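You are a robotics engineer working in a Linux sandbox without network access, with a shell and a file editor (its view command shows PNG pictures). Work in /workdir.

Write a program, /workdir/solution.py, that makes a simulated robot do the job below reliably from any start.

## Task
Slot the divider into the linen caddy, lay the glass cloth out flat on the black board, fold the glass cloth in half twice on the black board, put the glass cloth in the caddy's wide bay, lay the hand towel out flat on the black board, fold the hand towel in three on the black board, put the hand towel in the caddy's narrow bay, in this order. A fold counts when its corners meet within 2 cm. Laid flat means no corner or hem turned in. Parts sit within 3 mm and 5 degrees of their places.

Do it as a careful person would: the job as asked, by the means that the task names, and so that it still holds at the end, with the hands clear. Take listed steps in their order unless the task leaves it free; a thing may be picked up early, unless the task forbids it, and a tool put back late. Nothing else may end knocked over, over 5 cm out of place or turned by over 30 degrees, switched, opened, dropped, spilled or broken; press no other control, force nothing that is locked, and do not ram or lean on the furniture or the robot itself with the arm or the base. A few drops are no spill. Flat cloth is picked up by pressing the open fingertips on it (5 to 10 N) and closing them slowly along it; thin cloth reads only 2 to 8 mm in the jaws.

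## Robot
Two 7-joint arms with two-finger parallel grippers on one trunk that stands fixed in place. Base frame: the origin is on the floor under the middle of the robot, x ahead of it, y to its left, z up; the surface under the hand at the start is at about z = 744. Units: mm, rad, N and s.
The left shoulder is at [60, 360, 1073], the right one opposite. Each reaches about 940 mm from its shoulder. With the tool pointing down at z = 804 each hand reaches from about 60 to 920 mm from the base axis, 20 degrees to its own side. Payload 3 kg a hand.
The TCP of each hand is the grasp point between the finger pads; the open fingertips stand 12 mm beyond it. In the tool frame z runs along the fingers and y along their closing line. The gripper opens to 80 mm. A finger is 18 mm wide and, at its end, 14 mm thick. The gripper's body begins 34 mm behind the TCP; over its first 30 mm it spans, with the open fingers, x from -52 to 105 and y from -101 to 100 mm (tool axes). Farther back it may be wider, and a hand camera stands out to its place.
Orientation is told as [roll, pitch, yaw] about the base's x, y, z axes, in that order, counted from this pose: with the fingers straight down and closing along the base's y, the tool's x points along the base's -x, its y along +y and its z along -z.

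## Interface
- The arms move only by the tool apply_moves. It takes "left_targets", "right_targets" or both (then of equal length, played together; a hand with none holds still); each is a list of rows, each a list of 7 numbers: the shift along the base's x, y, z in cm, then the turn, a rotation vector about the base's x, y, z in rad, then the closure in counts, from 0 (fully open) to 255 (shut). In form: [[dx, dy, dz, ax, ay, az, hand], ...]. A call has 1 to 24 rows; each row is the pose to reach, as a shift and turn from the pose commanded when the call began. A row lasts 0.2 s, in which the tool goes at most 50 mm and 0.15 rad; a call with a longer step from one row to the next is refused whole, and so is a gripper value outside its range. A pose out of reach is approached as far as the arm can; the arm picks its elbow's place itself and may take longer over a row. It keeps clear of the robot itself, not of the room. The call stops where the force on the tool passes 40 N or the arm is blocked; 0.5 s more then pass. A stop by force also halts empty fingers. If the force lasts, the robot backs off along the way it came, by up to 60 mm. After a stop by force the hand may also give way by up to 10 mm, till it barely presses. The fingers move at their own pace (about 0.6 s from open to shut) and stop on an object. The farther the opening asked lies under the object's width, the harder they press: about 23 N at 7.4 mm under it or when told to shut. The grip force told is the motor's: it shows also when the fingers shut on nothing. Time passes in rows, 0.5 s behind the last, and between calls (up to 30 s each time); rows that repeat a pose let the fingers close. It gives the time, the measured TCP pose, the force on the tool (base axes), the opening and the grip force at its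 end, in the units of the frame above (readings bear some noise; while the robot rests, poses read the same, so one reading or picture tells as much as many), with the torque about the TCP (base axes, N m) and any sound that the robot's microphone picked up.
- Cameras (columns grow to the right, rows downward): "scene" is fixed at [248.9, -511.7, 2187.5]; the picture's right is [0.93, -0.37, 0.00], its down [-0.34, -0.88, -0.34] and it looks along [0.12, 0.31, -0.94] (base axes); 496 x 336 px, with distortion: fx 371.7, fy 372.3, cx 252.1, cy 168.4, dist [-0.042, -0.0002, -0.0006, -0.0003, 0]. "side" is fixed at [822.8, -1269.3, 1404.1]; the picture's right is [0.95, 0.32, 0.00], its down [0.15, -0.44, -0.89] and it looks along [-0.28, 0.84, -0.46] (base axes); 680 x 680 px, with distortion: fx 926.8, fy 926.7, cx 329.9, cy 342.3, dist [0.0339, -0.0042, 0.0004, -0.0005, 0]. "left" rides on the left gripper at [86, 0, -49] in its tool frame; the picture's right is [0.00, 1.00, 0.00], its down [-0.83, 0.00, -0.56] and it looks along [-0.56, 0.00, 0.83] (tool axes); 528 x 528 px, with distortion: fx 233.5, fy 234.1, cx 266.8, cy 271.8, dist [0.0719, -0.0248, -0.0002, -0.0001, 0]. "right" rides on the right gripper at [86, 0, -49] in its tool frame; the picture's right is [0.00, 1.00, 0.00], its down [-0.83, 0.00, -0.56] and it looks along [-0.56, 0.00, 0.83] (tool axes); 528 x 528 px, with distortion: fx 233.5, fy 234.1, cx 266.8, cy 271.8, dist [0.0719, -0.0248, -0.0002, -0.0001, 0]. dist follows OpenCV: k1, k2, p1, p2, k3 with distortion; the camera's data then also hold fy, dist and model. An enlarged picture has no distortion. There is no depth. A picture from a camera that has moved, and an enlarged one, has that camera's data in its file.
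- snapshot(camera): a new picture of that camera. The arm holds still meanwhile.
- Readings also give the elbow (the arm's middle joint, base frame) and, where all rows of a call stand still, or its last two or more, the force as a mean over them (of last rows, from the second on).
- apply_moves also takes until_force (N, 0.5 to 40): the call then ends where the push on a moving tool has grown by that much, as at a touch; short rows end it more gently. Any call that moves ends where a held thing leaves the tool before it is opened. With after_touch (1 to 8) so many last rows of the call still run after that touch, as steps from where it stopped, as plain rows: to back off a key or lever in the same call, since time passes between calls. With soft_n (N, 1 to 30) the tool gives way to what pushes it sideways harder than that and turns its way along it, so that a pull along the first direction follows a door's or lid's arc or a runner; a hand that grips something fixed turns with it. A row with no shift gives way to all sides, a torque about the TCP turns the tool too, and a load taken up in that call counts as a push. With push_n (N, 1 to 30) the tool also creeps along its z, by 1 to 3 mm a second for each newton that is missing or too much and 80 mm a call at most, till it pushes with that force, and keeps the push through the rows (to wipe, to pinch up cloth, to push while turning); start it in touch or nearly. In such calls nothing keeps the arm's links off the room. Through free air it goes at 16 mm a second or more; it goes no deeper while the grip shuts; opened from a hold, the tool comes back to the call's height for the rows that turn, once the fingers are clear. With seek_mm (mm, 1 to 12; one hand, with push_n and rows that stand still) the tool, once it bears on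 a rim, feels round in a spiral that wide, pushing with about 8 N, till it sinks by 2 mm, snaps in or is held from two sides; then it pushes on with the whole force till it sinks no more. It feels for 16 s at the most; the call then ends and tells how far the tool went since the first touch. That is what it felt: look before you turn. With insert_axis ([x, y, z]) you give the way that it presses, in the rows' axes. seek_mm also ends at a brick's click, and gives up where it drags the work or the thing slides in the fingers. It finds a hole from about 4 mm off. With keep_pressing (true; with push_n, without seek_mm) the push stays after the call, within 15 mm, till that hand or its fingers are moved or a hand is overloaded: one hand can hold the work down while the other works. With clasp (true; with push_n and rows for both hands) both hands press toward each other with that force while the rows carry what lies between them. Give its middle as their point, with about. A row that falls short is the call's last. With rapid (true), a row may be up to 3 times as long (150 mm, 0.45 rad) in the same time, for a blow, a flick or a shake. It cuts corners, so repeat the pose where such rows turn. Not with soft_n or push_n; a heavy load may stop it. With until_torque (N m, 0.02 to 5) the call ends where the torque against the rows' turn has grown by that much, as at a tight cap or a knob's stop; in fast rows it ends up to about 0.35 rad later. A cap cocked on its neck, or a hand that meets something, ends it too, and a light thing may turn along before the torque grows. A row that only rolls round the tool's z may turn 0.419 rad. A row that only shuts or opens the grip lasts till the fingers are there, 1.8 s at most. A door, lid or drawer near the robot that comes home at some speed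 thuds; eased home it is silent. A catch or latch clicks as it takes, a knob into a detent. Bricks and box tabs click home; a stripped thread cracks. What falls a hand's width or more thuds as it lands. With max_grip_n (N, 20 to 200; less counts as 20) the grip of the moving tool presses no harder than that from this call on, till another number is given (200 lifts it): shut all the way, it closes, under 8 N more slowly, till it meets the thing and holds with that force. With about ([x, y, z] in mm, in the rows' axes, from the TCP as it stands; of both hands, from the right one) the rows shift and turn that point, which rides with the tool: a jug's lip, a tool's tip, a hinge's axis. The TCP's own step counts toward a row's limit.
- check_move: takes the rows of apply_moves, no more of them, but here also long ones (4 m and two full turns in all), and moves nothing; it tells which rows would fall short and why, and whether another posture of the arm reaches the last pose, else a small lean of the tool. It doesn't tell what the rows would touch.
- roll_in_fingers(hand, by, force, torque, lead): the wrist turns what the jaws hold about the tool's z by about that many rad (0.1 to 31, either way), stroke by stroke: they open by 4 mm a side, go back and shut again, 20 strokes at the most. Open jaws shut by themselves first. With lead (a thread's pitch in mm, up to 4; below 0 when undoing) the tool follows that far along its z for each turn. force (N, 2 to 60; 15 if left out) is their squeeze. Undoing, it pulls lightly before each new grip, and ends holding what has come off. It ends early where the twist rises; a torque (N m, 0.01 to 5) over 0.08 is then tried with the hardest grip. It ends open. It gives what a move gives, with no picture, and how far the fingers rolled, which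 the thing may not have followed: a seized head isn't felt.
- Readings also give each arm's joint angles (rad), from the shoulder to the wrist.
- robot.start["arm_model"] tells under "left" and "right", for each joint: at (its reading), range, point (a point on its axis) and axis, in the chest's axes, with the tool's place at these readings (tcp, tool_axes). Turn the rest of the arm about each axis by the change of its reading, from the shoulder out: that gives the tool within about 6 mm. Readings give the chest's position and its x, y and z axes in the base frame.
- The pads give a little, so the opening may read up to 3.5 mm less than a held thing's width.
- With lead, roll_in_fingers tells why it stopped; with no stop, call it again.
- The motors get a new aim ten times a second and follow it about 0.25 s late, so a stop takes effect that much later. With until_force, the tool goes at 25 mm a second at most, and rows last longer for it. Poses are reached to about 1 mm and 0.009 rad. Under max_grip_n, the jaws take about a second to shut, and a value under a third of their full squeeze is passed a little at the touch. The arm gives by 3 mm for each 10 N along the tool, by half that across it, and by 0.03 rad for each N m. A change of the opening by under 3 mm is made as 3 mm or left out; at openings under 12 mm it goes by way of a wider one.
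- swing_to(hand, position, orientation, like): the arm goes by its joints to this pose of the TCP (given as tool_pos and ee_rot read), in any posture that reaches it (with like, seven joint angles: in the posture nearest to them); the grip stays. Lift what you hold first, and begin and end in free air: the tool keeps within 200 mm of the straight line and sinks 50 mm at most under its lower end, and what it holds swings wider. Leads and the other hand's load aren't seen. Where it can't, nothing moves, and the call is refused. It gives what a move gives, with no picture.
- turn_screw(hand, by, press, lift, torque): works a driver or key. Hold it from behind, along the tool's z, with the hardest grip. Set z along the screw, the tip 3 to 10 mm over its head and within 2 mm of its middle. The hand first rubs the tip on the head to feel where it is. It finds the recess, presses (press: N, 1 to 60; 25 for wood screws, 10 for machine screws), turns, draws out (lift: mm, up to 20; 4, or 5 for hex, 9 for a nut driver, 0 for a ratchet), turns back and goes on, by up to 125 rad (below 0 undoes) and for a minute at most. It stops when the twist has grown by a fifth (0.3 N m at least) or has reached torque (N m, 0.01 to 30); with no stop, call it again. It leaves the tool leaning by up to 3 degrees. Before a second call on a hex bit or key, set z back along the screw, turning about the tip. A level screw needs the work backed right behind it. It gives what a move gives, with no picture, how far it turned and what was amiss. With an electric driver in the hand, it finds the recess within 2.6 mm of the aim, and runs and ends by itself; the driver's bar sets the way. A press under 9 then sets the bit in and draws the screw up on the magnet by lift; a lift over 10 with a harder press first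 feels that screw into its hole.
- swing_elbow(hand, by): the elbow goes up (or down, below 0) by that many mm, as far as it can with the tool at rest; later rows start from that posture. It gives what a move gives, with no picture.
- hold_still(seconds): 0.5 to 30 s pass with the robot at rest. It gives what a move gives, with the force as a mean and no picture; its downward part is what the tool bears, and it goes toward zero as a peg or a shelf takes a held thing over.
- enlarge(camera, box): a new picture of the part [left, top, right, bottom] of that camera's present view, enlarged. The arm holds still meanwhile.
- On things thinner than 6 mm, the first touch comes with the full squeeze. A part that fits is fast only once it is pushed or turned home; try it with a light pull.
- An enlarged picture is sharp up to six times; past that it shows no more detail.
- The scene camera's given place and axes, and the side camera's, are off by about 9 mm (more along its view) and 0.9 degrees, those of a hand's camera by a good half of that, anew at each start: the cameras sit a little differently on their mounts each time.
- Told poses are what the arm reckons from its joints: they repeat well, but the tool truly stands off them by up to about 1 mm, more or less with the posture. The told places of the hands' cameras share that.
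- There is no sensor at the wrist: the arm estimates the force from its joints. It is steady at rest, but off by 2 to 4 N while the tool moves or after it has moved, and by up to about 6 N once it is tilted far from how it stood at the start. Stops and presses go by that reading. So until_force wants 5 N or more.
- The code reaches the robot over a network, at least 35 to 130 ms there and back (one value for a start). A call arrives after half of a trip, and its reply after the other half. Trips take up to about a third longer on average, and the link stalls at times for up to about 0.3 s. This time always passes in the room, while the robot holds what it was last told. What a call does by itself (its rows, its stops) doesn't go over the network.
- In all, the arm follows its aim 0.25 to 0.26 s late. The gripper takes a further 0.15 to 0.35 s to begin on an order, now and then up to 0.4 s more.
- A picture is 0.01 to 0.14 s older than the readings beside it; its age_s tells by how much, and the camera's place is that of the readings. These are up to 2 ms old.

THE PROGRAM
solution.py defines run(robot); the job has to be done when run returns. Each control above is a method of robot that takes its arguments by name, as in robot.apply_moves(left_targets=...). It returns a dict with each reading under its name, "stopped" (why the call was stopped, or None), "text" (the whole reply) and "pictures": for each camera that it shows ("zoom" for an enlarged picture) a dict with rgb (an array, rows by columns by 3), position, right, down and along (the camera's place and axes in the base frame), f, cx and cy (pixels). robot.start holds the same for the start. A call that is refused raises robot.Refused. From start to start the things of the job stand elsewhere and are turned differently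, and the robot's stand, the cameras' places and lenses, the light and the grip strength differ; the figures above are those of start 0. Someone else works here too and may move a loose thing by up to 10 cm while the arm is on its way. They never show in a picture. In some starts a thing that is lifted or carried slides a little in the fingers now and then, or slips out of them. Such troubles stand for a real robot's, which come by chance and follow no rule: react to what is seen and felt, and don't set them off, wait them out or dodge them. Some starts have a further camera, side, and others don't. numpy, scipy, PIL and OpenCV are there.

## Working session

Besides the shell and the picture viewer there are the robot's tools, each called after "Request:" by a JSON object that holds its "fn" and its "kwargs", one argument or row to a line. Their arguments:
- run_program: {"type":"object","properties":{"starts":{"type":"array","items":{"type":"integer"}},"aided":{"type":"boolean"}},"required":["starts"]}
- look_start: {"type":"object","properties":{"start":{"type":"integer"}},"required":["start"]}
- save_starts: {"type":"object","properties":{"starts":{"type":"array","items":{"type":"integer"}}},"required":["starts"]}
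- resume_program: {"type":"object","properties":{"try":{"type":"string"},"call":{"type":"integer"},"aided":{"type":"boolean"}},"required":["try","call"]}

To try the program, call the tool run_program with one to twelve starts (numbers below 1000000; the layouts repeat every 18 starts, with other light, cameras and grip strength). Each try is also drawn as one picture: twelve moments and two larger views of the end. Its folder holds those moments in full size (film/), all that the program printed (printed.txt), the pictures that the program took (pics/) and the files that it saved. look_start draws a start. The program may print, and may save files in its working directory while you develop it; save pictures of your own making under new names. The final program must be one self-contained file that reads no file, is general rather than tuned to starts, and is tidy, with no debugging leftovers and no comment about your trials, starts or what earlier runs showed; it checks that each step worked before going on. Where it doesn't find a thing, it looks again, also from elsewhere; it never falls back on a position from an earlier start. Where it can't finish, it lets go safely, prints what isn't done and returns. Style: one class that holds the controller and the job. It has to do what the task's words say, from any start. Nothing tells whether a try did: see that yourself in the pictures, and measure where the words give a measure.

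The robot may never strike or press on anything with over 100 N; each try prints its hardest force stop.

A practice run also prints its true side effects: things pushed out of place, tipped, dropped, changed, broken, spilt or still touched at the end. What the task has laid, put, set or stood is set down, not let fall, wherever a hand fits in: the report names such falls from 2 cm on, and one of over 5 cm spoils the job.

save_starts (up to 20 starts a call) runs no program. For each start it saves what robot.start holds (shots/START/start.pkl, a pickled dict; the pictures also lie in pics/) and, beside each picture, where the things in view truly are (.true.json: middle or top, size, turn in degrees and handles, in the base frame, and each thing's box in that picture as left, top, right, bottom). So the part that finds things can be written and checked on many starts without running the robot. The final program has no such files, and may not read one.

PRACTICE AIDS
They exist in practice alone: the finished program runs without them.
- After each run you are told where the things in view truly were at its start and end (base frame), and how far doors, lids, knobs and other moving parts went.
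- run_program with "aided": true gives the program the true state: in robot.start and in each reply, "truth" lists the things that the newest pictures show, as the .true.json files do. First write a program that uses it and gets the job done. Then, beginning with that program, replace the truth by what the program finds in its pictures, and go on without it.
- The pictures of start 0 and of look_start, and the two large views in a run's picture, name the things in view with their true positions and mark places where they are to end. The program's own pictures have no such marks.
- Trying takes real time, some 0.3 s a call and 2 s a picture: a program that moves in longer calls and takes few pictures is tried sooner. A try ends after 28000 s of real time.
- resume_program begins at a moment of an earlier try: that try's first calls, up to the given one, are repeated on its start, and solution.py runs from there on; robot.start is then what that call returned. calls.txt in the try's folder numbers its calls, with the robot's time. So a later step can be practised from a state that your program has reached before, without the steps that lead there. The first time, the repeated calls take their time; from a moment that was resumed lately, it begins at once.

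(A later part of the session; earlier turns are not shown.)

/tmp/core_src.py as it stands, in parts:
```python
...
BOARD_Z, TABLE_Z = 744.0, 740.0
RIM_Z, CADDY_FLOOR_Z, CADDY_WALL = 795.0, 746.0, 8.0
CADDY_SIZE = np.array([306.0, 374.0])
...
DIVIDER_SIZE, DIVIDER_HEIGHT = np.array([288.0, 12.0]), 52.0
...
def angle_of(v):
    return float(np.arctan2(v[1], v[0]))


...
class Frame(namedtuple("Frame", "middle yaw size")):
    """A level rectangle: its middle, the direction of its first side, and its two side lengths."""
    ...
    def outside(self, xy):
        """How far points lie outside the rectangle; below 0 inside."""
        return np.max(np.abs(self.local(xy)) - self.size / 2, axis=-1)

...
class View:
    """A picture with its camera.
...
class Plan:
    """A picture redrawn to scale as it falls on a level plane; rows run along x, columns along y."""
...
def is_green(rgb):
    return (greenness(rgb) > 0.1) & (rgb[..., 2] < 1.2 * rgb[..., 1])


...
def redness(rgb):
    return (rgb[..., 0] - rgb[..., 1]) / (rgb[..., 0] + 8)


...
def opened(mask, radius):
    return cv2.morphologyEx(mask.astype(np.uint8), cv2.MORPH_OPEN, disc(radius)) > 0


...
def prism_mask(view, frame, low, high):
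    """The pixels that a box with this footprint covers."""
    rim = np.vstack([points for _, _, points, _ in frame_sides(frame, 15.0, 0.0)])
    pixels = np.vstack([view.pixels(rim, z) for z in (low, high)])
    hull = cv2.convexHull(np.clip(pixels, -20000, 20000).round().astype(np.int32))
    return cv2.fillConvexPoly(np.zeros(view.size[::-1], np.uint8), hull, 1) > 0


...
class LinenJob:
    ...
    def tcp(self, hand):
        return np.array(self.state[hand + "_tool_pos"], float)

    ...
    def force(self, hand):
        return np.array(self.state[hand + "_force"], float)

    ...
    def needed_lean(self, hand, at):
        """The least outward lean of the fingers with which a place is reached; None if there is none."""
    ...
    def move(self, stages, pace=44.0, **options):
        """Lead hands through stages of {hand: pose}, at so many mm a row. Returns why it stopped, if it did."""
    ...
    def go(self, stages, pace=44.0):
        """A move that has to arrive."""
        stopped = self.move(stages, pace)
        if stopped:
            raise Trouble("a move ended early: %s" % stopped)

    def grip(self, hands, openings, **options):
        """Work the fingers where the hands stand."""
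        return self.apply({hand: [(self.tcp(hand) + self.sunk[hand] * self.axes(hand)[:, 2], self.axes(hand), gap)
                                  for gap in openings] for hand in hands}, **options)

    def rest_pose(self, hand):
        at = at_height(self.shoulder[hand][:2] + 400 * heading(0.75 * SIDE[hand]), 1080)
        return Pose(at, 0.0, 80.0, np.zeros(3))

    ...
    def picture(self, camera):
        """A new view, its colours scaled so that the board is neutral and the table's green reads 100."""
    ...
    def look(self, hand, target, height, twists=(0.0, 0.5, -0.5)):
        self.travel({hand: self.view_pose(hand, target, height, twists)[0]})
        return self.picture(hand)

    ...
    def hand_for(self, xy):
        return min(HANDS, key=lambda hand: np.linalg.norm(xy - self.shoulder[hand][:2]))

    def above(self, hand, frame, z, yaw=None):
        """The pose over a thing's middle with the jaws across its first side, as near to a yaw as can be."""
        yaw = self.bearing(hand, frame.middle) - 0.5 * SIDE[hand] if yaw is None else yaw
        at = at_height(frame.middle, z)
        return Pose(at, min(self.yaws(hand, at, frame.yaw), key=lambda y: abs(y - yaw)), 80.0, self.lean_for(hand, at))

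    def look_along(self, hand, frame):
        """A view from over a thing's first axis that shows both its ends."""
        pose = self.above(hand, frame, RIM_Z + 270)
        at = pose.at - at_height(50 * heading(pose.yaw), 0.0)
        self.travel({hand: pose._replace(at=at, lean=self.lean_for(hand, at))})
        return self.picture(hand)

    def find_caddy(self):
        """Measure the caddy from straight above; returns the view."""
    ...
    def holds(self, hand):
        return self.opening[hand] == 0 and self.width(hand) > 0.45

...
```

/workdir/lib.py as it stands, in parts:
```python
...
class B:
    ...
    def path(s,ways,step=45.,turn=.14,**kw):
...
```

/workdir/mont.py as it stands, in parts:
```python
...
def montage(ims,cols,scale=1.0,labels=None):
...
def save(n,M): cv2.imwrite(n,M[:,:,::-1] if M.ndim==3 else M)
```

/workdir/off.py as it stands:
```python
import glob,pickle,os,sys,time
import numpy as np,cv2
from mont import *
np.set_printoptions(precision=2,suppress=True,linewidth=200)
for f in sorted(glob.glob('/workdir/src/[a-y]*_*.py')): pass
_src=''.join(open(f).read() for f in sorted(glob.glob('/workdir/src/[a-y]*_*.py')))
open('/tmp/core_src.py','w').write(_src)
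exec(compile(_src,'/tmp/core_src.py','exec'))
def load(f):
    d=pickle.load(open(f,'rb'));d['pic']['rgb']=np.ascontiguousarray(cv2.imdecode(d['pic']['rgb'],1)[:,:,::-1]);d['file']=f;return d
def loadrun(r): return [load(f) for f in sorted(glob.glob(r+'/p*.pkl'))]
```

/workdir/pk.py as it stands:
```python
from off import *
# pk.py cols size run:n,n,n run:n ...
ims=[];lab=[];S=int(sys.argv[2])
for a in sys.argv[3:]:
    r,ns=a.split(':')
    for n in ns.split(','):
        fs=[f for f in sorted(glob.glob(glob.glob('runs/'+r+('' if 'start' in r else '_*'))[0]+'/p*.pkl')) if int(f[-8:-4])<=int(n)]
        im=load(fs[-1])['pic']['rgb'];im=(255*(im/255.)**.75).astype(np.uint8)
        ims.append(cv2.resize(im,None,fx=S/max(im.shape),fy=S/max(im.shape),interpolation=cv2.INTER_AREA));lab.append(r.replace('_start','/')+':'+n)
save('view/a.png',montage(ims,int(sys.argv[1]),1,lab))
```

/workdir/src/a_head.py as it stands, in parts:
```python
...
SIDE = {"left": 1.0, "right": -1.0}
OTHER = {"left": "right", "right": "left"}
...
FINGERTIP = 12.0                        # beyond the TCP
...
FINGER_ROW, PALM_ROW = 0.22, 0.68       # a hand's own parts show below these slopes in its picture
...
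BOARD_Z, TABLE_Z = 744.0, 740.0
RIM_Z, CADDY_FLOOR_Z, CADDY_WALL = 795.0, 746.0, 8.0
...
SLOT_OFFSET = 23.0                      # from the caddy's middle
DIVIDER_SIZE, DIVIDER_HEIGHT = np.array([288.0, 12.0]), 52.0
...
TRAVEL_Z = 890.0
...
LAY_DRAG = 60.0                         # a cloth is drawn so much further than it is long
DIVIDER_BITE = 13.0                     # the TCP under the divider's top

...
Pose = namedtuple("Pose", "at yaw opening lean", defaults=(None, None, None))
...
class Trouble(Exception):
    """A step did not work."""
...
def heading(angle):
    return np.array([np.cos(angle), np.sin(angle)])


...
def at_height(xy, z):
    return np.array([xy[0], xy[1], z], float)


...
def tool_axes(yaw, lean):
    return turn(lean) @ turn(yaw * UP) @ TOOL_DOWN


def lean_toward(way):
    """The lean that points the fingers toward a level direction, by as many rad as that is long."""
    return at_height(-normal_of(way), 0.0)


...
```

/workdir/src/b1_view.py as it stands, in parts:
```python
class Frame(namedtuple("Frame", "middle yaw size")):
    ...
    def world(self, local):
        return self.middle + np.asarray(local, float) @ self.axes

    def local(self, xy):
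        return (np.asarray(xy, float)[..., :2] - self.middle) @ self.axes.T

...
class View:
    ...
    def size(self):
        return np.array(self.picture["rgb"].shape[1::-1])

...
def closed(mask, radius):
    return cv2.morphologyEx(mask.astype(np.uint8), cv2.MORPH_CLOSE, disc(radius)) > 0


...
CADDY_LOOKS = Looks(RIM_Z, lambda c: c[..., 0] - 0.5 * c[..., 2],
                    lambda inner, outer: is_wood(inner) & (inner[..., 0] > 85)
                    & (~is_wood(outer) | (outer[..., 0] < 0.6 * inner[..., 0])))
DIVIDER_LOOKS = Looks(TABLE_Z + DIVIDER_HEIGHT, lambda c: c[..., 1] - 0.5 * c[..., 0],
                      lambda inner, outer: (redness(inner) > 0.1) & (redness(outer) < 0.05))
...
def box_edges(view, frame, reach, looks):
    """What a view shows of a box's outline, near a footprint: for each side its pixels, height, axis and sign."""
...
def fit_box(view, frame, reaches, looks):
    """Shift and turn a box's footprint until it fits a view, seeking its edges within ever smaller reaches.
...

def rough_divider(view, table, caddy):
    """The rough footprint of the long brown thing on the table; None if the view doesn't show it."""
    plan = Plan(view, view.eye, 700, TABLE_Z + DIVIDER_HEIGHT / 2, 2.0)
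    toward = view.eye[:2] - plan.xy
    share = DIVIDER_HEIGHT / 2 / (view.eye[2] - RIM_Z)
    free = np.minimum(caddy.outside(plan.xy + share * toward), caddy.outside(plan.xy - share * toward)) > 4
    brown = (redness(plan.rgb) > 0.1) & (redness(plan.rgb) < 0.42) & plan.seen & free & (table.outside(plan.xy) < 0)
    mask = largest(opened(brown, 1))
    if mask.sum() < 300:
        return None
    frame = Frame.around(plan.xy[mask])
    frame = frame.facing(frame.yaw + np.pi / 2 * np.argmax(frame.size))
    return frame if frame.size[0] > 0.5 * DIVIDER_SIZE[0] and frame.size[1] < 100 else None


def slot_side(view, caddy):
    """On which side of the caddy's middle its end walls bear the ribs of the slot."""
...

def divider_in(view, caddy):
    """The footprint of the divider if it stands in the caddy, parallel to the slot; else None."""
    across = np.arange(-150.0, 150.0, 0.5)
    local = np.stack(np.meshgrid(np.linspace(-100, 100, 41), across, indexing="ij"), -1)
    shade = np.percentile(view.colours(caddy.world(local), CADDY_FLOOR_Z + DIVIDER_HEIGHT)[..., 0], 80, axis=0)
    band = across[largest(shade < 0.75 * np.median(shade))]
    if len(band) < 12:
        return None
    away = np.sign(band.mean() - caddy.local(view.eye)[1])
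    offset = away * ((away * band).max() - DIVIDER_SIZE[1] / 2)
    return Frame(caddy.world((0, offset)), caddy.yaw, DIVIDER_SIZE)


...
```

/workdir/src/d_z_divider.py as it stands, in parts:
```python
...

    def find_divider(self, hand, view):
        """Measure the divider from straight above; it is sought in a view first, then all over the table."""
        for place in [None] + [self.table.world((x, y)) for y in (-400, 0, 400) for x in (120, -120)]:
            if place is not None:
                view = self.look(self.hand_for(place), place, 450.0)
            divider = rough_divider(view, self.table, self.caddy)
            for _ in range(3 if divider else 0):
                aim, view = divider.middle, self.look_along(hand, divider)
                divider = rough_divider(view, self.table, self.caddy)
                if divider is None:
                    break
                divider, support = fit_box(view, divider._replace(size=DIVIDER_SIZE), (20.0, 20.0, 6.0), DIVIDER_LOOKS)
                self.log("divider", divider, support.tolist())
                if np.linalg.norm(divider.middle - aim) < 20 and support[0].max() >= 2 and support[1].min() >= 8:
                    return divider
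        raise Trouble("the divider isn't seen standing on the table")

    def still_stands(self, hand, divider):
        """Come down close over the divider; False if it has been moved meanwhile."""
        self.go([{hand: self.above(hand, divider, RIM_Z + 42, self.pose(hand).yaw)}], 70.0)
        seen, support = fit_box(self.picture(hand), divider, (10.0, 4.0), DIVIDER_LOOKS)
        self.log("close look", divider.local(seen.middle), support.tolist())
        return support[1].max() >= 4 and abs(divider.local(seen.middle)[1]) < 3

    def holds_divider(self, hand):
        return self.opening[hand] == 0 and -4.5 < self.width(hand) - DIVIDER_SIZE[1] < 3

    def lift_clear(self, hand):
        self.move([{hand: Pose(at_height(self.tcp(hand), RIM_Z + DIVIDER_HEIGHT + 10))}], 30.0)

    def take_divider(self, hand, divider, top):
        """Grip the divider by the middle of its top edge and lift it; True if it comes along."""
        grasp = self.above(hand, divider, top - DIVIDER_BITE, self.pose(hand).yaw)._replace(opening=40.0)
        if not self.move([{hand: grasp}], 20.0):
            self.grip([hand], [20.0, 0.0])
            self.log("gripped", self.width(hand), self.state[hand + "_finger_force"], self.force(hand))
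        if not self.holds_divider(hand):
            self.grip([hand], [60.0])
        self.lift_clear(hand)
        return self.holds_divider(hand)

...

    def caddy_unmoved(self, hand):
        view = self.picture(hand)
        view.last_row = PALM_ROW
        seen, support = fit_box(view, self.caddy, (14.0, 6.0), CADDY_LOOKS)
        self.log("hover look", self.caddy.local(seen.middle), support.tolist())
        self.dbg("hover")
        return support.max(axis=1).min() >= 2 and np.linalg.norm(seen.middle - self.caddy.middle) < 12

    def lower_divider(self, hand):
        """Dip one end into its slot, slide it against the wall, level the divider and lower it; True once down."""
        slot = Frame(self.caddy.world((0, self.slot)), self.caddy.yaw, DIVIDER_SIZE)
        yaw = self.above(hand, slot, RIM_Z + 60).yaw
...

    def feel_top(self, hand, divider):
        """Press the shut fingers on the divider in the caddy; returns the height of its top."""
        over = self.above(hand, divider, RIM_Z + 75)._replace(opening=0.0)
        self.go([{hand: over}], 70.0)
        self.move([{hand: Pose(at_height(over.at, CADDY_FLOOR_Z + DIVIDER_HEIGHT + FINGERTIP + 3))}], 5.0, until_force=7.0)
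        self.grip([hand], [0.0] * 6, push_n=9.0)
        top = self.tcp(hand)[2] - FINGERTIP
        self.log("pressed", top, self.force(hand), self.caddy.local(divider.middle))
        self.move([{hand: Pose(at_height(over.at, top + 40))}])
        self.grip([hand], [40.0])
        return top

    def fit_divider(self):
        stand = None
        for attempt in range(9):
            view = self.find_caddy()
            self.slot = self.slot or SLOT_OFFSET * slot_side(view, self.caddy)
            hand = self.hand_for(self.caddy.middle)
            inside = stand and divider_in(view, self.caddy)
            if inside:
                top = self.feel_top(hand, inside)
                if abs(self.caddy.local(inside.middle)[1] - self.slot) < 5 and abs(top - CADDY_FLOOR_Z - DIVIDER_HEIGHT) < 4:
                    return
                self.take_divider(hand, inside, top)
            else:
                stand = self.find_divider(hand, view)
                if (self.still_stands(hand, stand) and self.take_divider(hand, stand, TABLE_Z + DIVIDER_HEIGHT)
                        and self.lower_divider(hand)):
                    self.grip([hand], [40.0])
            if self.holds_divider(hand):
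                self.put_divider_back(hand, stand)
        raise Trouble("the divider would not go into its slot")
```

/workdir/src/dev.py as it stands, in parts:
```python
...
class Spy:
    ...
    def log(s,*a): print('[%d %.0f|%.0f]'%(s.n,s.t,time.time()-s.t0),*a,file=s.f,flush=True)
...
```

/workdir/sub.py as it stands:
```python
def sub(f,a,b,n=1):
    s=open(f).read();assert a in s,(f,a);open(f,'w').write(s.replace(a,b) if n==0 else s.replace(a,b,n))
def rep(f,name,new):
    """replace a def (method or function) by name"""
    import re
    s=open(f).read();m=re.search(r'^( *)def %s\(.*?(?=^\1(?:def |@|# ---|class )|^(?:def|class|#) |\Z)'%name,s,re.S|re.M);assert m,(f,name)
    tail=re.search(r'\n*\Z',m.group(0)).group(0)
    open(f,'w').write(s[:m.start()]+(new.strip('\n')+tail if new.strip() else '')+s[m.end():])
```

```bash
cd /workdir && ls runs; ls runs/012_start8 | head -50; cat runs/012_start8/calls.txt | sed -n 20,36p | cut -c1-200; cat mont.py
```

```text
002_start0
003_start0
004_start0
004_start10
004_start12
004_start2
004_start5
004_start6
005_start0
005_start1
005_start14
005_start17
005_start3
006_start0
006_start1
006_start14
006_start17
006_start2
006_start3
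006_start4
006_start5
006_start6
006_start7
006_start8
006_start9
007_start1
008_start1
009_start1
010_start0
010_start1
010_start14
010_start3
011_start1
012_start0
012_start1
012_start10
012_start14
012_start15
012_start16
012_start2
012_start3
012_start4
012_start5
012_start6
012_start8
013_start6
014_start6
015_start6
016_start6
017_start6
018_start6
019_start6
calls.txt
d0027_hover.pkl
film
film.png
log.txt
p0002.pkl
p0004.pkl
p0006.pkl
p0008.pkl
p0010.pkl
p0012.pkl
p0014.pkl
p0016.pkl
p0018.pkl
p0020.pkl
p0022.pkl
p0027.pkl
p0032.pkl
p0042.pkl
p0052.pkl
p0062.pkl
p0072.pkl
p0082.pkl
p0092.pkl
p0102.pkl
pics
printed.txt
solution.py
texts.txt
20 30.8 s snapshot
21 32.5 s apply_moves
22 32.5 s snapshot
23 33.9 s apply_moves
24 35.3 s apply_moves
25 37.2 s apply_moves
26 40.5 s apply_moves
27 40.6 s snapshot
28 43.9 s apply_moves
29 48.4 s apply_moves
30 50.4 s apply_moves
31 52.4 s apply_moves
32 52.4 s snapshot
33 54.2 s apply_moves
34 57.2 s apply_moves
35 59.0 s apply_moves
36 59.7 s apply_moves
import cv2,numpy as np
def montage(ims,cols,scale=1.0,labels=None):
    h=max(i.shape[0] for i in ims);w=max(i.shape[1] for i in ims)
    rows=(len(ims)+cols-1)//cols
    M=np.zeros((rows*h,cols*w,3),np.uint8)
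    for k,i in enumerate(ims):
        if i.ndim==2:i=np.dstack([i]*3)
        i=np.ascontiguousarray(i).copy()
        if labels is not None: cv2.putText(i,str(labels[k]),(5,22),0,0.7,(255,255,0),2)
        M[k//cols*h:k//cols*h+i.shape[0],k%cols*w:k%cols*w+i.shape[1]]=i
    if scale!=1:M=cv2.resize(M,None,fx=scale,fy=scale,interpolation=cv2.INTER_AREA if scale<1 else cv2.INTER_CUBIC)
    return M
def save(n,M): cv2.imwrite(n,M[:,:,::-1] if M.ndim==3 else M)
```

```bash
cd /workdir
cat > t9.py <<'E'
from off import *
import re
def mkview(p):
    e=p['extra'];v=View(p['pic'],e['mount'][p['cam']],e['tint'][p['cam']]);table=Frame(*e['table'])
    rgb=v.rgb;top=is_green(cv2.blur(rgb,(5,5)))&prism_mask(v,table,TABLE_Z,TABLE_Z)
    if top.sum()>200:v.gain=v.gain*100/np.percentile(rgb[top][:,1],60)
    return v
def cases(pat='runs/012*'):
    for r in sorted(glob.glob(pat)):
        ns=[int(m) for m in re.findall(r'^\[(\d+) \S+ caddy',open(r+'/log.txt').read(),re.M)]
        L=re.findall(r'caddy Frame\(middle=array\(\[ *([-\d.]+) *, *([-\d.]+) *\]\), yaw=np.float64\(([-\d.e]+)',open(r+'/log.txt').read())
        for i,(n,l) in enumerate(zip(ns,L)):
            p=load(r+'/p%04d.pkl'%n);yield r,i,n,p,mkview(p),Frame(np.array(l[:2],float),float(l[2]),CADDY_SIZE)
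if __name__=='__main__':
    ims=[];lab=[]
    for r,i,n,p,v,c in cases():
        k=int(r.split('start')[1])
        if (k,i) not in [(0,1),(1,4),(10,1),(14,1),(15,1),(16,1),(2,1),(2,2),(3,1),(4,1),(5,1),(5,3),(6,1),(8,1)]:continue
        pl=Plan(v,c.middle,200,RIM_Z,400/220);rgb=cv2.GaussianBlur(pl.rgb,(0,0),1)
        l=np.log(rgb+3);a=l[...,0]-l[...,1];b=l[...,1]-l[...,2]
        ins=c.outside(pl.xy)<-20
        f=(a-b);f=f-np.median(f[ins])
        ims+=[np.clip(pl.rgb*170/np.median(pl.rgb[ins][:,0]),0,255).astype(np.uint8),np.clip(100+f*800,0,255).astype(np.uint8)];lab+=['%d:%d'%(k,n),'']
    save('view/a.png',montage(ims,6,1,lab))
E
python3 t9.py
```

```text
(no output)
```

View /workdir/view/a.png

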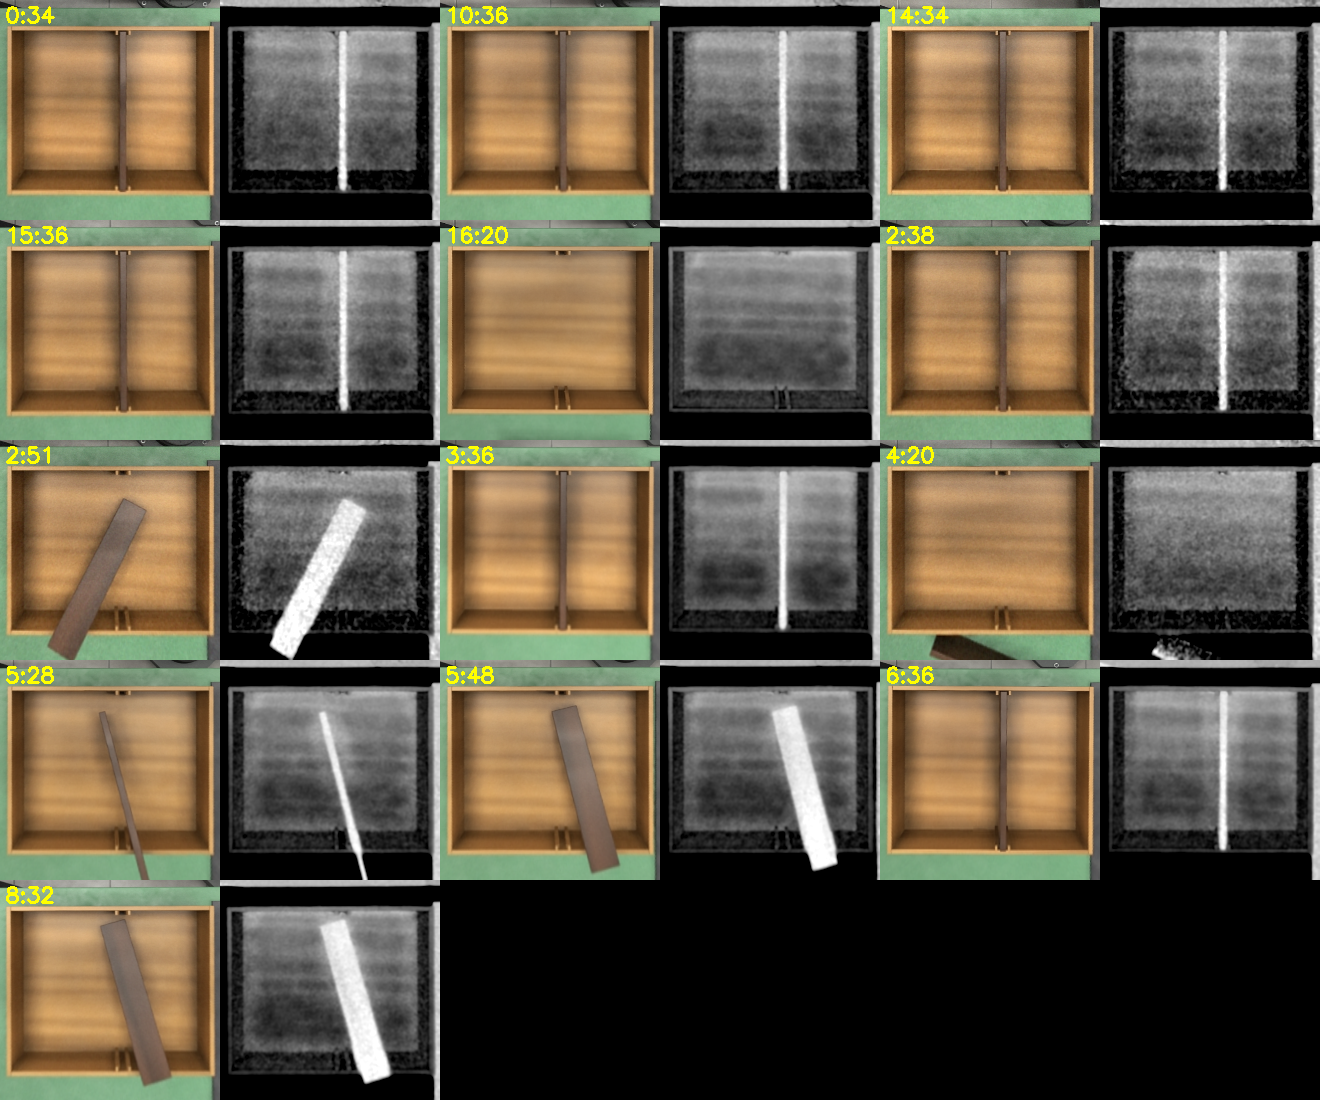

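```bash
cd /workdir && cat > t10.py <<'E'
from t9 import *
for r,i,n,p,v,c in cases():
    k=int(r.split('start')[1])
    if i>2:continue
    pl=Plan(v,c.middle,200,RIM_Z,2.);rgb=cv2.GaussianBlur(pl.rgb,(0,0),1)
    l=np.log(rgb+3);f=l[...,0]+l[...,2]-2*l[...,1];ins=c.outside(pl.xy)<-20;rim=np.abs(c.outside(pl.xy)+4)<3
    m=np.median(f[ins]);d=ins&(f>m+.09)
    print(k,n,'wood %.2f %.2f rim %.2f'%(m,np.percentile(f[ins&~ndimage.binary_dilation(opened(d,1),iterations=3)],99.5),np.percentile(f[rim],95)),'div',d.sum(),np.percentile(f[d],[20,50,90]) if d.sum()>50 else '',np.percentile(redness(rgb)[d],[3,50,97]) if d.sum()>50 else '')
E
python3 t10.py
```

```text
0 18 wood -0.13 -0.04 rim -0.09 div 18  
0 34 wood -0.13 -0.04 rim -0.08 div 1107 [-0.03  0.02  0.06] [0.14 0.19 0.24]
1 18 wood -0.14 -0.05 rim -0.10 div 132 [-0.04 -0.04 -0.04] [0.17 0.18 0.2 ]
1 34 wood -0.13 -0.05 rim -0.10 div 1106 [-0.03  0.02  0.06] [0.14 0.19 0.24]
1 44 wood -0.13 -0.05 rim -0.10 div 1190 [-0.03  0.02  0.06] [0.14 0.19 0.24]
10 18 wood -0.15 -0.06 rim -0.09 div 724 [-0.06 -0.05 -0.04] [0.17 0.19 0.21]
10 36 wood -0.13 -0.04 rim -0.10 div 1188 [-0.03  0.02  0.06] [0.13 0.18 0.23]
14 18 wood -0.13 -0.04 rim -0.10 div 67 [-0.04 -0.03 -0.03] [0.18 0.19 0.23]
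14 34 wood -0.12 -0.04 rim -0.10 div 1085 [-0.01  0.03  0.06] [0.12 0.19 0.24]
15 18 wood -0.13 -0.05 rim -0.10 div 25  
15 36 wood -0.13 -0.05 rim -0.10 div 1222 [-0.03  0.02  0.06] [0.13 0.19 0.23]
16 18 wood -0.13 -0.06 rim -0.09 div 1  
16 20 wood -0.15 -0.07 rim -0.09 div 17  
16 38 wood -0.14 -0.06 rim -0.09 div 1387 [-0.04  0.01  0.05] [0.13 0.18 0.23]
2 18 wood -0.14 -0.05 rim -0.11 div 92 [-0.04 -0.04 -0.03] [0.18 0.19 0.21]
2 38 wood -0.13 -0.05 rim -0.10 div 1362 [-0.03  0.01  0.06] [0.13 0.2  0.25]
2 51 wood -0.13 -0.05 rim -0.08 div 3183 [0.03 0.05 0.07] [0.11 0.15 0.22]
3 18 wood -0.14 -0.05 rim -0.08 div 354 [-0.05 -0.05 -0.04] [0.17 0.18 0.2 ]
3 36 wood -0.13 -0.04 rim -0.08 div 1249 [-0.03  0.02  0.06] [0.12 0.18 0.24]
4 18 wood -0.11 -0.04 rim -0.10 div 5  
4 20 wood -0.13 -0.05 rim -0.09 div 191 [-0.04 -0.04 -0.04] [0.18 0.19 0.2 ]
4 38 wood -0.13 -0.04 rim -0.09 div 1391 [-0.03  0.01  0.06] [0.13 0.19 0.25]
5 18 wood -0.15 -0.07 rim -0.10 div 113 [-0.06 -0.06 -0.05] [0.17 0.18 0.2 ]
5 28 wood -0.14 -0.06 rim -0.09 div 1024 [-0.03  0.02  0.04] [0.12 0.16 0.21]
5 38 wood -0.13 -0.06 rim -0.10 div 3333 [0.02 0.04 0.06] [0.09 0.14 0.19]
6 18 wood -0.14 -0.05 rim -0.08 div 117 [-0.05 -0.04 -0.04] [0.18 0.19 0.19]
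6 36 wood -0.13 -0.04 rim -0.09 div 1148 [-0.02  0.03  0.06] [0.13 0.19 0.24]
8 18 wood -0.15 -0.07 rim -0.10 div 24  
8 32 wood -0.13 -0.06 rim -0.09 div 3590 [0.02 0.04 0.06] [0.09 0.14 0.2 ]
8 42 wood -0.13 -0.06 rim -0.09 div 3580 [0.02 0.04 0.06] [0.09 0.14 0.2 ]
```

```bash
cd /workdir && cp -r src src_v1 && cat > /tmp/ed.py <<'E'
import sys;sys.path.insert(0,'/workdir')
from sub import *
f='/workdir/src/b1_view.py'
rep(f,'divider_in','')
rep(f,'rough_divider','''
def divider_seen(view, table, z, least_length=150.0):
    """The outline of the long, dark brown thing as it falls on a height; None if the view doesn't show it."""
    plan = Plan(view, view.eye, 2.2 * (view.eye[2] - z), z, (view.eye[2] - z) / 220)
    rgb = cv2.GaussianBlur(plan.rgb, (0, 0), 1.2)
    rosy = (rgb[..., 0] + 3) * (rgb[..., 2] + 3) > 0.985 * (rgb[..., 1] + 3) ** 2
    brown = rosy & (redness(rgb) > 0.065) & (redness(rgb) < 0.42) & plan.seen & (table.outside(plan.xy) < 0)
    labels, _ = ndimage.label(closed(opened(closed(brown, 1), 2), 3))
    for label in np.argsort(-np.bincount(labels.ravel())[1:])[:4]:
        points = plan.xy[labels == label + 1]
        frame = Frame(points.mean(axis=0), angle_of(np.linalg.eigh(np.cov(points.T))[1][:, 1]), None)
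        along = frame.local(points)[:, 0]
        length = np.ptp(along) + plan.step
        width = len(points) * plan.step ** 2 / length
        if length > least_length and width < 100 and frame.local(points)[:, 1].std() < 0.42 * width:
            return Frame(frame.world(((along.min() + along.max()) / 2, 0)), frame.yaw, np.array([length, width]))
    return None
''')
E
python3 /tmp/ed.py; cat > t10.py <<'E'
from t9 import *
for r in sorted(glob.glob('runs/012*')):
    t=open(r+'/log.txt').read();out=[]
    for n,w in re.findall(r'^\[(\d+) \S+ (caddy|divider|close)',t,re.M)[:7]:
        p=load(r+'/p%04d.pkl'%int(n));v=mkview(p);T=[x for k,x in p['truth'].items() if 'divider' in k][0]
        t0=time.time();d=divider_seen(v,Frame(*p['extra']['table']),792. if w!='caddy' else 798.,50 if w=='close' else 150)
        m=T.get('middle') or T.get('top')
        out.append('%s %s'%(w[:2],None if d is None else '%s%s'%(d.local(m).round(1),d.size.round())))
    print(r[-7:],*out,sep=' | ')
print(T,time.time()-t0)
E
python3 t10.py | sed 's/  */ /g'
```

```text
Traceback (most recent call last):
  File "/workdir/t10.py", line 8, in <module>
    out.append('%s %s'%(w[:2],None if d is None else '%s%s'%(d.local(m).round(1),d.size.round())))
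                                                             ~~~~~~~^^^
  File "/tmp/core_src.py", line 134, in local
    return (np.asarray(xy, float)[..., :2] - self.middle) @ self.axes.T
            ~~~~~~~~~~~~~~~~~~~~~^^^^^^^^^
IndexError: too many indices for array: array is 0-dimensional, but 1 were indexed
```

```bash
cd /workdir && python3 -c "
from off import *
p=load('runs/012_start8/p0020.pkl');print([x for k,x in p['truth'].items() if 'divider' in k][0]);print(p['truth']['glass cloth'])"
```

```text
{'name': 'divider', 'centre': [725.0, -734.0, 766.0], 'size': [12.0, 288.0, 52.0], 'yaw': -3.0, 'tilt': 0, 'foot_top_z': [740.0, 792.0]}
{'name': 'glass cloth', 'centre': [487.0, 71.0, 767.0], 'corners': [[475.0, 181.0, 781.0], [466.0, -34.0, 741.0], [557.0, 45.0, 753.0], [502.0, 192.0, 741.0]], 'top_z': 826.0, 'own_corners': [[503.0, 39.0, 741.0], [466.0, -34.0, 741.0], [548.0, 44.0, 741.0], [466.0, 146.0, 741.0]], 'lies_open': 0.13}
```

```bash
cd /workdir && sed -i "s/m=T.get('middle') or T.get('top')/m=T['centre']/" t10.py && python3 t10.py | sed 's/  */ /g'
```

```text
_start0 | ca None | di [53.2 0.1][177. 7.] | cl [52. -1.4][123. 10.] | ca [-2.9 -0.1][285. 12.]
_start1 | ca None | di [38.1 0.5][204. 8.] | cl [48.1 0.4][123. 10.] | ca [-3.5 0.7][283. 12.] | ca [-1.3 0.8][283. 12.]
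start10 | ca None | di [17.3 3.4][234. 8.] | cl [46.1 1.9][120. 10.] | ca [-1. 0.5][286. 12.]
start14 | ca [32.1 -8.5][215. 10.] | di [18.1 2.5][247. 7.] | cl [40.6 1.2][116. 11.] | ca [-0.8 0.2][286. 13.]
start15 | ca None | di [38.8 1.4][205. 7.] | cl [55.6 0.8][128. 10.] | ca [-1.5 0.5][286. 12.]
start16 | ca None | ca None | di [21.8 -0.7][241. 8.] | cl [46.6 -1.2][126. 10.] | ca [-4.2 -0.2][285. 12.]
_start2 | ca None | di None | di [-13.2 0.6][257. 7.] | di [-14.5 0.7][255. 6.] | cl [-55.5 0.1][127. 10.] | ca [-1.3 0.3][286. 12.] | ca [ 3.2 -3.1][302. 49.]
_start3 | ca None | di [33.3 -0.3][213. 7.] | di [-53.4 1.8][177. 6.] | cl [-52.9 1.3][138. 10.] | ca [-2.6 0.6][283. 12.]
_start4 | ca None | ca None | di [20.9 -0.3][245. 7.] | cl [49. -0.3][115. 10.] | ca [-5.7 -0.1][284. 12.]
_start5 | ca [ 1.4 -13.6][269. 8.] | di None | cl [45.1 -1.3][129. 10.] | ca [-12.8 0.4][268. 12.] | ca [-0.5 -0.2][297. 48.] | ca [-1.2 -0.4][299. 47.] | ca [-1.7 -1.2][299. 48.]
_start6 | ca None | di [47.6 -0.1][186. 6.] | cl [47. -0.8][127. 10.] | ca [-3.1 0.5][285. 13.]
_start8 | ca None | di [-16.9 2.2][235. 8.] | cl [-47.9 0.5][135. 10.] | ca [-1.4 -0.2][297. 49.] | ca [-2. -1.1][298. 49.] | ca [-0.7 -0.7][298. 49.] | ca [-1. -0.8][299. 49.]
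{'name': 'divider', 'centre': [498.0, -716.0, 778.0], 'size': [12.0, 288.0, 52.0], 'yaw': 0.0, 'tilt': 93, 'foot_top_z': [746.0, 810.0]} 0.28128480911254883
```

```bash
cd /workdir && cat > /tmp/ed.py <<'E'
import sys;sys.path.insert(0,'/workdir')
from sub import *
f='/workdir/src/b1_view.py'
rep(f,'divider_seen','''
def divider_seen(view, table, caddy, z):
    """The outline of the long, dark brown thing as it falls on a height; None if the view doesn't show it."""
    plan = Plan(view, view.eye, 2.2 * (view.eye[2] - z), z, (view.eye[2] - z) / 200)
    rgb = cv2.GaussianBlur(plan.rgb, (0, 0), 1.0)
    rosy = (rgb[..., 0] + 3) * (rgb[..., 2] + 3) > 0.985 * (rgb[..., 1] + 3) ** 2
    clear = np.min([caddy.outside(view.eye[:2] + (plan.xy - view.eye[:2]) * (view.eye[2] - level) / (view.eye[2] - z))
                    for level in (TABLE_Z, RIM_Z)], axis=0) > 6
    brown = (rosy | clear) & (redness(rgb) > 0.065) & (redness(rgb) < 0.42) & plan.seen & (table.outside(plan.xy) < 0)
    labels, _ = ndimage.label(closed(opened(closed(brown, 1), 2), 3))
    for label in np.argsort(-np.bincount(labels.ravel())[1:])[:4]:
        points = plan.xy[labels == label + 1]
        frame = Frame(points.mean(axis=0), angle_of(np.linalg.eigh(np.cov(points.T))[1][:, 1]), None)
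        along, across = frame.local(points).T
        size = np.array([np.ptp(along), len(points) * plan.step ** 2 / np.ptp(along)])
        if size[0] > DIVIDER_SIZE[0] / 2 and size[1] < 100 and across.std() < 0.42 * size[1]:
            return Frame(frame.world(((along.min() + along.max()) / 2, 0)), frame.yaw, size)
    return None
''')
sub(f,'''lambda c: c[..., 1] - 0.5 * c[..., 0],''','''lambda c: c[..., 1] - 0.8 * c[..., 0],''')
E
python3 /tmp/ed.py; cat > t10.py <<'E'
from t9 import *
for r in sorted(glob.glob('runs/012*')):
    t=open(r+'/log.txt').read();out=[]
    for n,w in re.findall(r'^\[(\d+) \S+ (caddy|divider)',t,re.M)[:5]:
        p=load(r+'/p%04d.pkl'%int(n));v=mkview(p);T=p['truth']['divider']
        c=fit_box(v,Frame(*p['extra']['caddy']),(110.,40.,10.,4.),CADDY_LOOKS)[0] if w=='caddy' else Frame(*p['extra']['caddy'])
        d=divider_seen(v,Frame(*p['extra']['table']),c,795.)
        m=T['centre'];s=''
        if w=='divider' and d:
            e,su=fit_box(v,d._replace(size=DIVIDER_SIZE),(20.,20.,6.),DIVIDER_LOOKS);s=' fit%s%s'%(e.local(m).round(1),su.ravel())
        out.append('%s %s%s'%(w[:2],None if d is None else '%s%s'%(d.local(m).round(1),d.size.round()),s))
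    print(r[-7:],*out,sep=' | ')
E
python3 t10.py | sed 's/  */ /g'
```

```text
_start0 | ca [ -2.2 -25.8][272. 42.] | di [12.4 0.1][261. 9.] fit[ 1.4 -0.2][ 3 3 18 19] | ca [-1.7 0.1][286. 12.]
_start1 | ca [ 6. -41.3][251. 21.] | di [7.9 0.3][266. 10.] fit[-0.5 0.7][ 3 3 18 19] | ca [-2.4 0.8][283. 12.] | ca [-1. 1.][284. 12.]
start10 | ca None | di [16.7 3.7][250. 11.] fit[0.1 3.3][ 3 3 19 19] | ca [0.1 0.8][285. 12.]
start14 | ca [ 3.2 -17.8][275. 34.] | di [-1. 2.5][285. 10.] fit[-0.2 2.3][ 3 3 13 19] | ca [0.6 0.4][289. 13.]
start15 | ca None | di [2.3 1.3][281. 9.] fit[0.8 1.3][ 3 3 19 19] | ca [-0.3 0.7][287. 13.]
start16 | ca [ 8.6 -45.7][250. 23.] | ca None | di [ 1.1 -0.6][282. 10.] fit[ 0.6 -1. ][ 3 3 18 19] | ca [-2.2 0. ][287. 12.]
_start2 | ca [-59. -39.2][160. 33.] | di [2.8 0.2][281. 9.] fit[1.3 0.2][ 3 3 16 18] | di [0.2 0.7][281. 10.] fit[1. 0.5][ 3 0 15 19] | di [-1.2 0.5][280. 9.] fit[-0.3 0.5][ 3 2 19 19] | ca [0.1 0.4][287. 12.]
_start3 | ca [-47.8 -42.4][179. 29.] | di [ 3.1 -1.3][274. 10.] fit[-1.5 1. ][ 3 3 19 0] | di [-5.7 1.7][273. 9.] fit[-3.2 1.6][ 3 0 17 19] | ca [-1.1 0.7][285. 13.]
_start4 | ca [ 39. -29.][209. 36.] | ca None | di [ 5.1 -0.3][277. 9.] fit[ 2. -0.4][ 3 3 18 19] | ca [-4.7 0.2][285. 12.]
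_start5 | ca [ 2.2 -22.8][278. 40.] | di [17.6 -0.6][249. 10.] fit[ 0.7 -0.7][ 3 2 18 19] | ca [16.9 0.3][326. 11.] | ca [ 2.3 -0.1][302. 48.] | ca [ 2.2 -0.3][303. 48.]
_start6 | ca None | di [ 8.9 -0.2][262. 8.] fit[-1.3 -0.1][ 3 2 18 19] | ca [-2.3 0.8][286. 13.]
_start8 | ca [ 6.5 -43.3][248. 15.] | di [1.4 1.7][282. 11.] fit[1.1 3.3][ 2 2 19 17] | ca [ 1.7 -0.3][302. 50.] | ca [ 1.3 -1.2][302. 50.] | ca [ 2.3 -0.8][302. 50.]
```

```bash
cd /workdir && cat > /tmp/ed.py <<'E'
import sys;sys.path.insert(0,'/workdir')
from sub import *
sub('/workdir/src/b1_view.py','if size[0] > DIVIDER_SIZE[0] / 2 and size[1] < 100 and across.std() < 0.42 * size[1]:','if size[0] > DIVIDER_SIZE[0] / 2 and across.std() < 22:')
f='/workdir/src/d_z_divider.py'
rep(f,'find_divider','''
    def find_divider(self, hand, view):
        """The divider's outline from straight above, and that view; it is sought in a view first, then all over."""
        for place in [None] + [self.table.world((x, y)) for y in (-400, 0, 400) for x in (120, -120)]:
            if place is not None:
                view = self.look(self.hand_for(place), place, 450.0)
            divider = divider_seen(view, self.table, self.caddy, RIM_Z - 20)
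            for _ in range(4):
                if divider is None or self.needed_lean(hand, at_height(divider.middle, RIM_Z)) is None:
                    break
                aim, view = divider.middle, self.look_along(hand, divider)
                divider = divider_seen(view, self.table, self.caddy, RIM_Z)
                self.log("divider", divider)
                if divider and divider.size[0] > 220 and np.all(np.abs(divider.local(aim)) < (35, 20)):
                    return divider, view
        raise Trouble("the divider isn't seen within reach")
''')
rep(f,'take_divider','''
    def take_divider(self, hand, divider, heights):
        """Close the jaws across the divider at ever lower heights till they hold it, and lift it."""
        for z in heights:
            grasp = self.above(hand, divider, z, self.pose(hand).yaw)._replace(opening=divider.size[1] + 28)
            if self.move([{hand: grasp}], 15.0):
                break
            self.grip([hand], [divider.size[1] + 8, 0.0])
            self.log("gripped", self.width(hand), self.state[hand + "_finger_force"], self.force(hand))
            if self.holds_divider(hand, divider.size[1]):
                break
            self.grip([hand], [grasp.opening])
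        self.lift_clear(hand)
        return self.holds_divider(hand, divider.size[1])

    def pick_up_fallen(self, hand, divider):
        """Take up a divider that is on its side or askew in the caddy; returns the hand that has it by its edge."""
        flat = divider.size[1] > (DIVIDER_SIZE[1] + DIVIDER_HEIGHT) / 2
        width, height = (DIVIDER_HEIGHT, DIVIDER_SIZE[1]) if flat else (DIVIDER_SIZE[1], DIVIDER_HEIGHT)
        yaw = self.above(hand, divider, RIM_Z).yaw
        spot = Frame(divider.middle - flat * HANDS_APART / 2 * heading(yaw), yaw, np.array([DIVIDER_SIZE[0], width]))
        floors = np.linspace(RIM_Z, CADDY_FLOOR_Z + 4 * flat, 3) if self.in_caddy(divider) else [BOARD_Z]
        self.go([{hand: self.above(hand, spot, RIM_Z + 90, yaw)}], 70.0)
        self.take_divider(hand, spot, [floor + max(height - DIVIDER_BITE, FINGERTIP + 1) for floor in floors])
        return self.pass_divider(hand) if self.holds_divider(hand, DIVIDER_HEIGHT) else hand

    def pass_divider(self, giver):
        """Pass a divider that is held flat to the other hand, at right angles; returns the hand that has it."""
        def pose(hand, back, opening=None, tilt=np.pi / 4):
            yaw = -SIDE[hand] * np.pi / 2
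            lean = lean_toward(heading(0.0) * (tilt if hand == giver else -tilt))
            at = self.shoulder[hand] * (1, 0, 1) + (400, SIDE[hand] * HANDS_APART / 2, -120)
            return Pose(at - back * tool_axes(yaw, lean)[:, 2], yaw, opening, lean)

        taker, edge = OTHER[giver], DIVIDER_HEIGHT / 2 - DIVIDER_BITE
        self.move([{giver: Pose(at_height(self.tcp(giver), TRAVEL_Z))}, {giver: pose(giver, 0, tilt=0.0)}, {giver: pose(giver, 0)}])
        if self.holds_divider(giver, DIVIDER_HEIGHT):
            self.move([{taker: pose(taker, 130, 80.0)}, {taker: pose(taker, edge)}], 30.0)
            self.grip([taker], [20.0, 0.0])
        if not self.holds_divider(taker):
            self.move([{taker: pose(taker, 130, 80.0)}, {taker: self.rest_pose(taker)}])
            return giver
        self.grip([giver], [80.0])
        self.move([{giver: pose(giver, 130)}, {giver: self.rest_pose(giver)}])
        return taker
''')
rep(f,'holds_divider','''
    def holds_divider(self, hand, width=DIVIDER_SIZE[1]):
        return self.opening[hand] == 0 and -4.5 < self.width(hand) - width < 3

    def in_caddy(self, divider):
        return self.caddy.outside(divider.world([(x, 0) for x in np.linspace(-130, 130, 9)])).min() < 0
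''')
rep(f,'put_divider_back','''
    def put_divider_down(self, hand):
        """Set a held divider down on the board, which also levels it."""
        spot = Frame(self.board.world((-90, 45 * SIDE[hand])), self.board.yaw + np.pi / 2, DIVIDER_SIZE)
        over = self.above(hand, spot, RIM_Z + DIVIDER_HEIGHT + 45)._replace(opening=0.0)
        self.move([{hand: Pose(at_height(self.tcp(hand), over.at[2]))}, {hand: over}], 30.0)
        if self.holds(hand):
            drop = DIVIDER_HEIGHT - DIVIDER_BITE - 12 if self.holds_divider(hand) else FINGERTIP
            self.move([{hand: Pose(at_height(self.tcp(hand), BOARD_Z + drop))}], 5.0, until_force=8.0)
        self.grip([hand], [self.width(hand) + 8, min(self.width(hand) + 38, 80.0)])
''')
rep(f,'caddy_unmoved','''
    def caddy_unmoved(self, hand):
        """Whether the caddy's edges, in both directions, are still seen where they were."""
        view = self.picture(hand)
        view.last_row = PALM_ROW
        fitting = np.zeros(2)
        for pixels, z, axis, sign in box_edges(view, self.caddy, 8.0, CADDY_LOOKS):
            fitting[axis] += len(pixels)
        self.log("hover look", fitting)
        return fitting.min() >= 2
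''')
rep(f,'feel_top','''
    def is_seated(self, hand, divider):
        """Whether the divider is seen in line with its slot, and its top is felt as low as it can go."""
        ends = self.caddy.local(divider.world([(x * DIVIDER_SIZE[0] / 2, 0) for x in (-1, 1)]))
        if divider.size[1] > 2 * DIVIDER_SIZE[1] or np.abs(ends[:, 1] - self.slot).max() > 7:
            return False
        top = CADDY_FLOOR_Z + DIVIDER_HEIGHT + FINGERTIP
        over = self.above(hand, divider, top + 60)._replace(opening=0.0)
        self.go([{hand: over}], 70.0)
        self.move([{hand: Pose(at_height(over.at, top + 3))}], 5.0, until_force=7.0)
        self.grip([hand], [0.0] * 6, push_n=9.0)
        seated = abs(self.tcp(hand)[2] - top) < 3
        self.log("pressed", self.tcp(hand)[2] - top, self.force(hand), ends[:, 1])
        self.move([{hand: over}])
        return seated
''')
rep(f,'fit_divider','''
    def fit_divider(self):
        for attempt in range(14):
            view = self.find_caddy()
            self.slot = self.slot or SLOT_OFFSET * slot_side(view, self.caddy)
            hand = self.hand_for(self.caddy.middle)
            divider, view = self.find_divider(hand, view)
            if self.is_seated(hand, divider):
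                return
            if self.in_caddy(divider) or divider.size[1] > 2.5 * DIVIDER_SIZE[1]:
                hand = self.pick_up_fallen(hand, divider)
            else:
                top = DIVIDER_HEIGHT + (BOARD_Z if self.board.outside(divider.middle) < 0 else TABLE_Z)
                looks = DIVIDER_LOOKS._replace(top=top)
                divider, support = fit_box(view, divider._replace(size=DIVIDER_SIZE), (25.0, 20.0, 6.0), looks)
                self.log("stands", divider, support.tolist())
                if (support[0].max() >= 2 and support[1].max() >= 8 and self.still_stands(hand, divider, looks)
                        and self.take_divider(hand, divider, [top - DIVIDER_BITE]) and self.lower_divider(hand)):
                    self.grip([hand], [40.0])
            if self.holds(hand):
                self.put_divider_down(hand)
        raise Trouble("the divider would not go into its slot")
''')
sub(f,'def still_stands(self, hand, divider):','def still_stands(self, hand, divider, looks):')
sub(f,'(10.0, 4.0), DIVIDER_LOOKS)','(10.0, 4.0), looks)')
sub('/workdir/src/a_head.py','''DIVIDER_BITE = 13.0 ''','''HANDS_APART = 135.0                     # along a divider that one hand passes to the other
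DIVIDER_BITE = 13.0 ''')
E
python3 /tmp/ed.py; sed -i 's/c,795\.)/c,795. if w=="divider" else 775.)/' t10.py; python3 t10.py | sed 's/  */ /g' | cut -c1-60
cat > t11.py <<'E'
from t9 import *
for r in sorted(glob.glob('runs/012*')):
    for n in re.findall(r'^\[(\d+) \S+ hover',open(r+'/log.txt').read(),re.M)[:2]:
        p=load(r+'/p%04d.pkl'%int(n));v=mkview(p);v.last_row=PALM_ROW;c0=Frame(*p['extra']['caddy']);o=[]
        for sh in((0,0),(20,0),(-20,0),(0,20),(0,-20),(50,50),(-60,30)):
            f=np.zeros(2,int)
            for px,z,a,s in box_edges(v,c0._replace(middle=c0.middle+sh),8.,CADDY_LOOKS):f[a]+=len(px)
            o.append(f.tolist())
        print(r,o)
E
python3 t11.py
```

```text
_start0 | ca [-1.6 -6.1][289. 45.] | di [12.4 0.1][261. 9.] 
_start1 | ca [ 4.6 -21.2][267. 23.] | di [7.9 0.3][266. 10.]
start10 | ca None | di [16.7 3.7][250. 11.] fit[0.1 3.3][ 3 
start14 | ca [-3.6 0.6][293. 37.] | di [-1. 2.5][285. 10.] f
start15 | ca None | di [2.3 1.3][281. 9.] fit[0.8 1.3][ 3 3 
start16 | ca [ 5.7 -25. ][266. 25.] | ca None | di [ 1.1 -0.
_start2 | ca [-56.4 -19.3][170. 35.] | di [2.8 0.2][281. 9.]
_start3 | ca [-49.7 -21.9][190. 30.] | di [ 3.1 -1.3][274. 1
_start4 | ca [ 33.4 -10.8][223. 38.] | ca None | di [ 5.1 -0
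_start5 | ca [ 0.3 -2.9][295. 42.] | di [17.6 -0.6][249. 10.
_start6 | ca None | di [ 8.9 -0.2][262. 8.] fit[-1.3 -0.1][ 
_start8 | ca [ 5.5 -22.7][264. 16.] | di [1.4 1.7][282. 11.]
runs/012_start0 [[16, 10], [0, 12], [0, 8], [15, 0], [16, 0], [0, 0], [0, 0]]
runs/012_start1 [[15, 11], [0, 12], [0, 6], [15, 0], [14, 0], [0, 0], [0, 0]]
runs/012_start10 [[16, 9], [0, 10], [0, 6], [14, 0], [15, 0], [0, 0], [0, 0]]
runs/012_start14 [[15, 6], [0, 9], [0, 5], [13, 0], [13, 0], [0, 0], [0, 0]]
runs/012_start15 [[16, 11], [0, 12], [0, 9], [15, 0], [15, 0], [0, 0], [0, 0]]
runs/012_start16 [[16, 11], [0, 13], [0, 9], [14, 0], [14, 0], [0, 0], [0, 0]]
runs/012_start2 [[16, 12], [0, 12], [0, 9], [15, 0], [15, 0], [0, 0], [0, 0]]
runs/012_start3 [[15, 13], [0, 13], [0, 11], [14, 0], [14, 0], [0, 0], [0, 0]]
runs/012_start4 [[15, 9], [0, 10], [0, 5], [15, 0], [15, 0], [0, 0], [0, 0]]
runs/012_start6 [[15, 12], [0, 13], [0, 7], [14, 0], [14, 0], [0, 0], [0, 0]]
runs/012_start8 [[0, 11], [0, 13], [0, 8], [2, 0], [0, 0], [0, 0], [0, 0]]
```

```bash
cd /workdir && sed -i 's/if size\[0\] > DIVIDER_SIZE\[0\] \/ 2 and/if size[0] > 70 and/' src/b1_view.py && sed -i 's/box_edges(view, self.caddy, 8.0, CADDY_LOOKS)/box_edges(view, self.caddy, 14.0, CADDY_LOOKS)/' src/d_z_divider.py && python3 t10.py | sed 's/  */ /g' | cut -c1-50 | grep -E 't10|t15|t6'; python3 pk.py 3 400 012_start10:18 012_start15:18 012_start6:18
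```

```text
start10 | ca None | di [16.7 3.7][250. 11.] fit[0.
start15 | ca None | di [2.3 1.3][281. 9.] fit[0.8 
_start6 | ca None | di [ 8.9 -0.2][262. 8.] fit[-1
```

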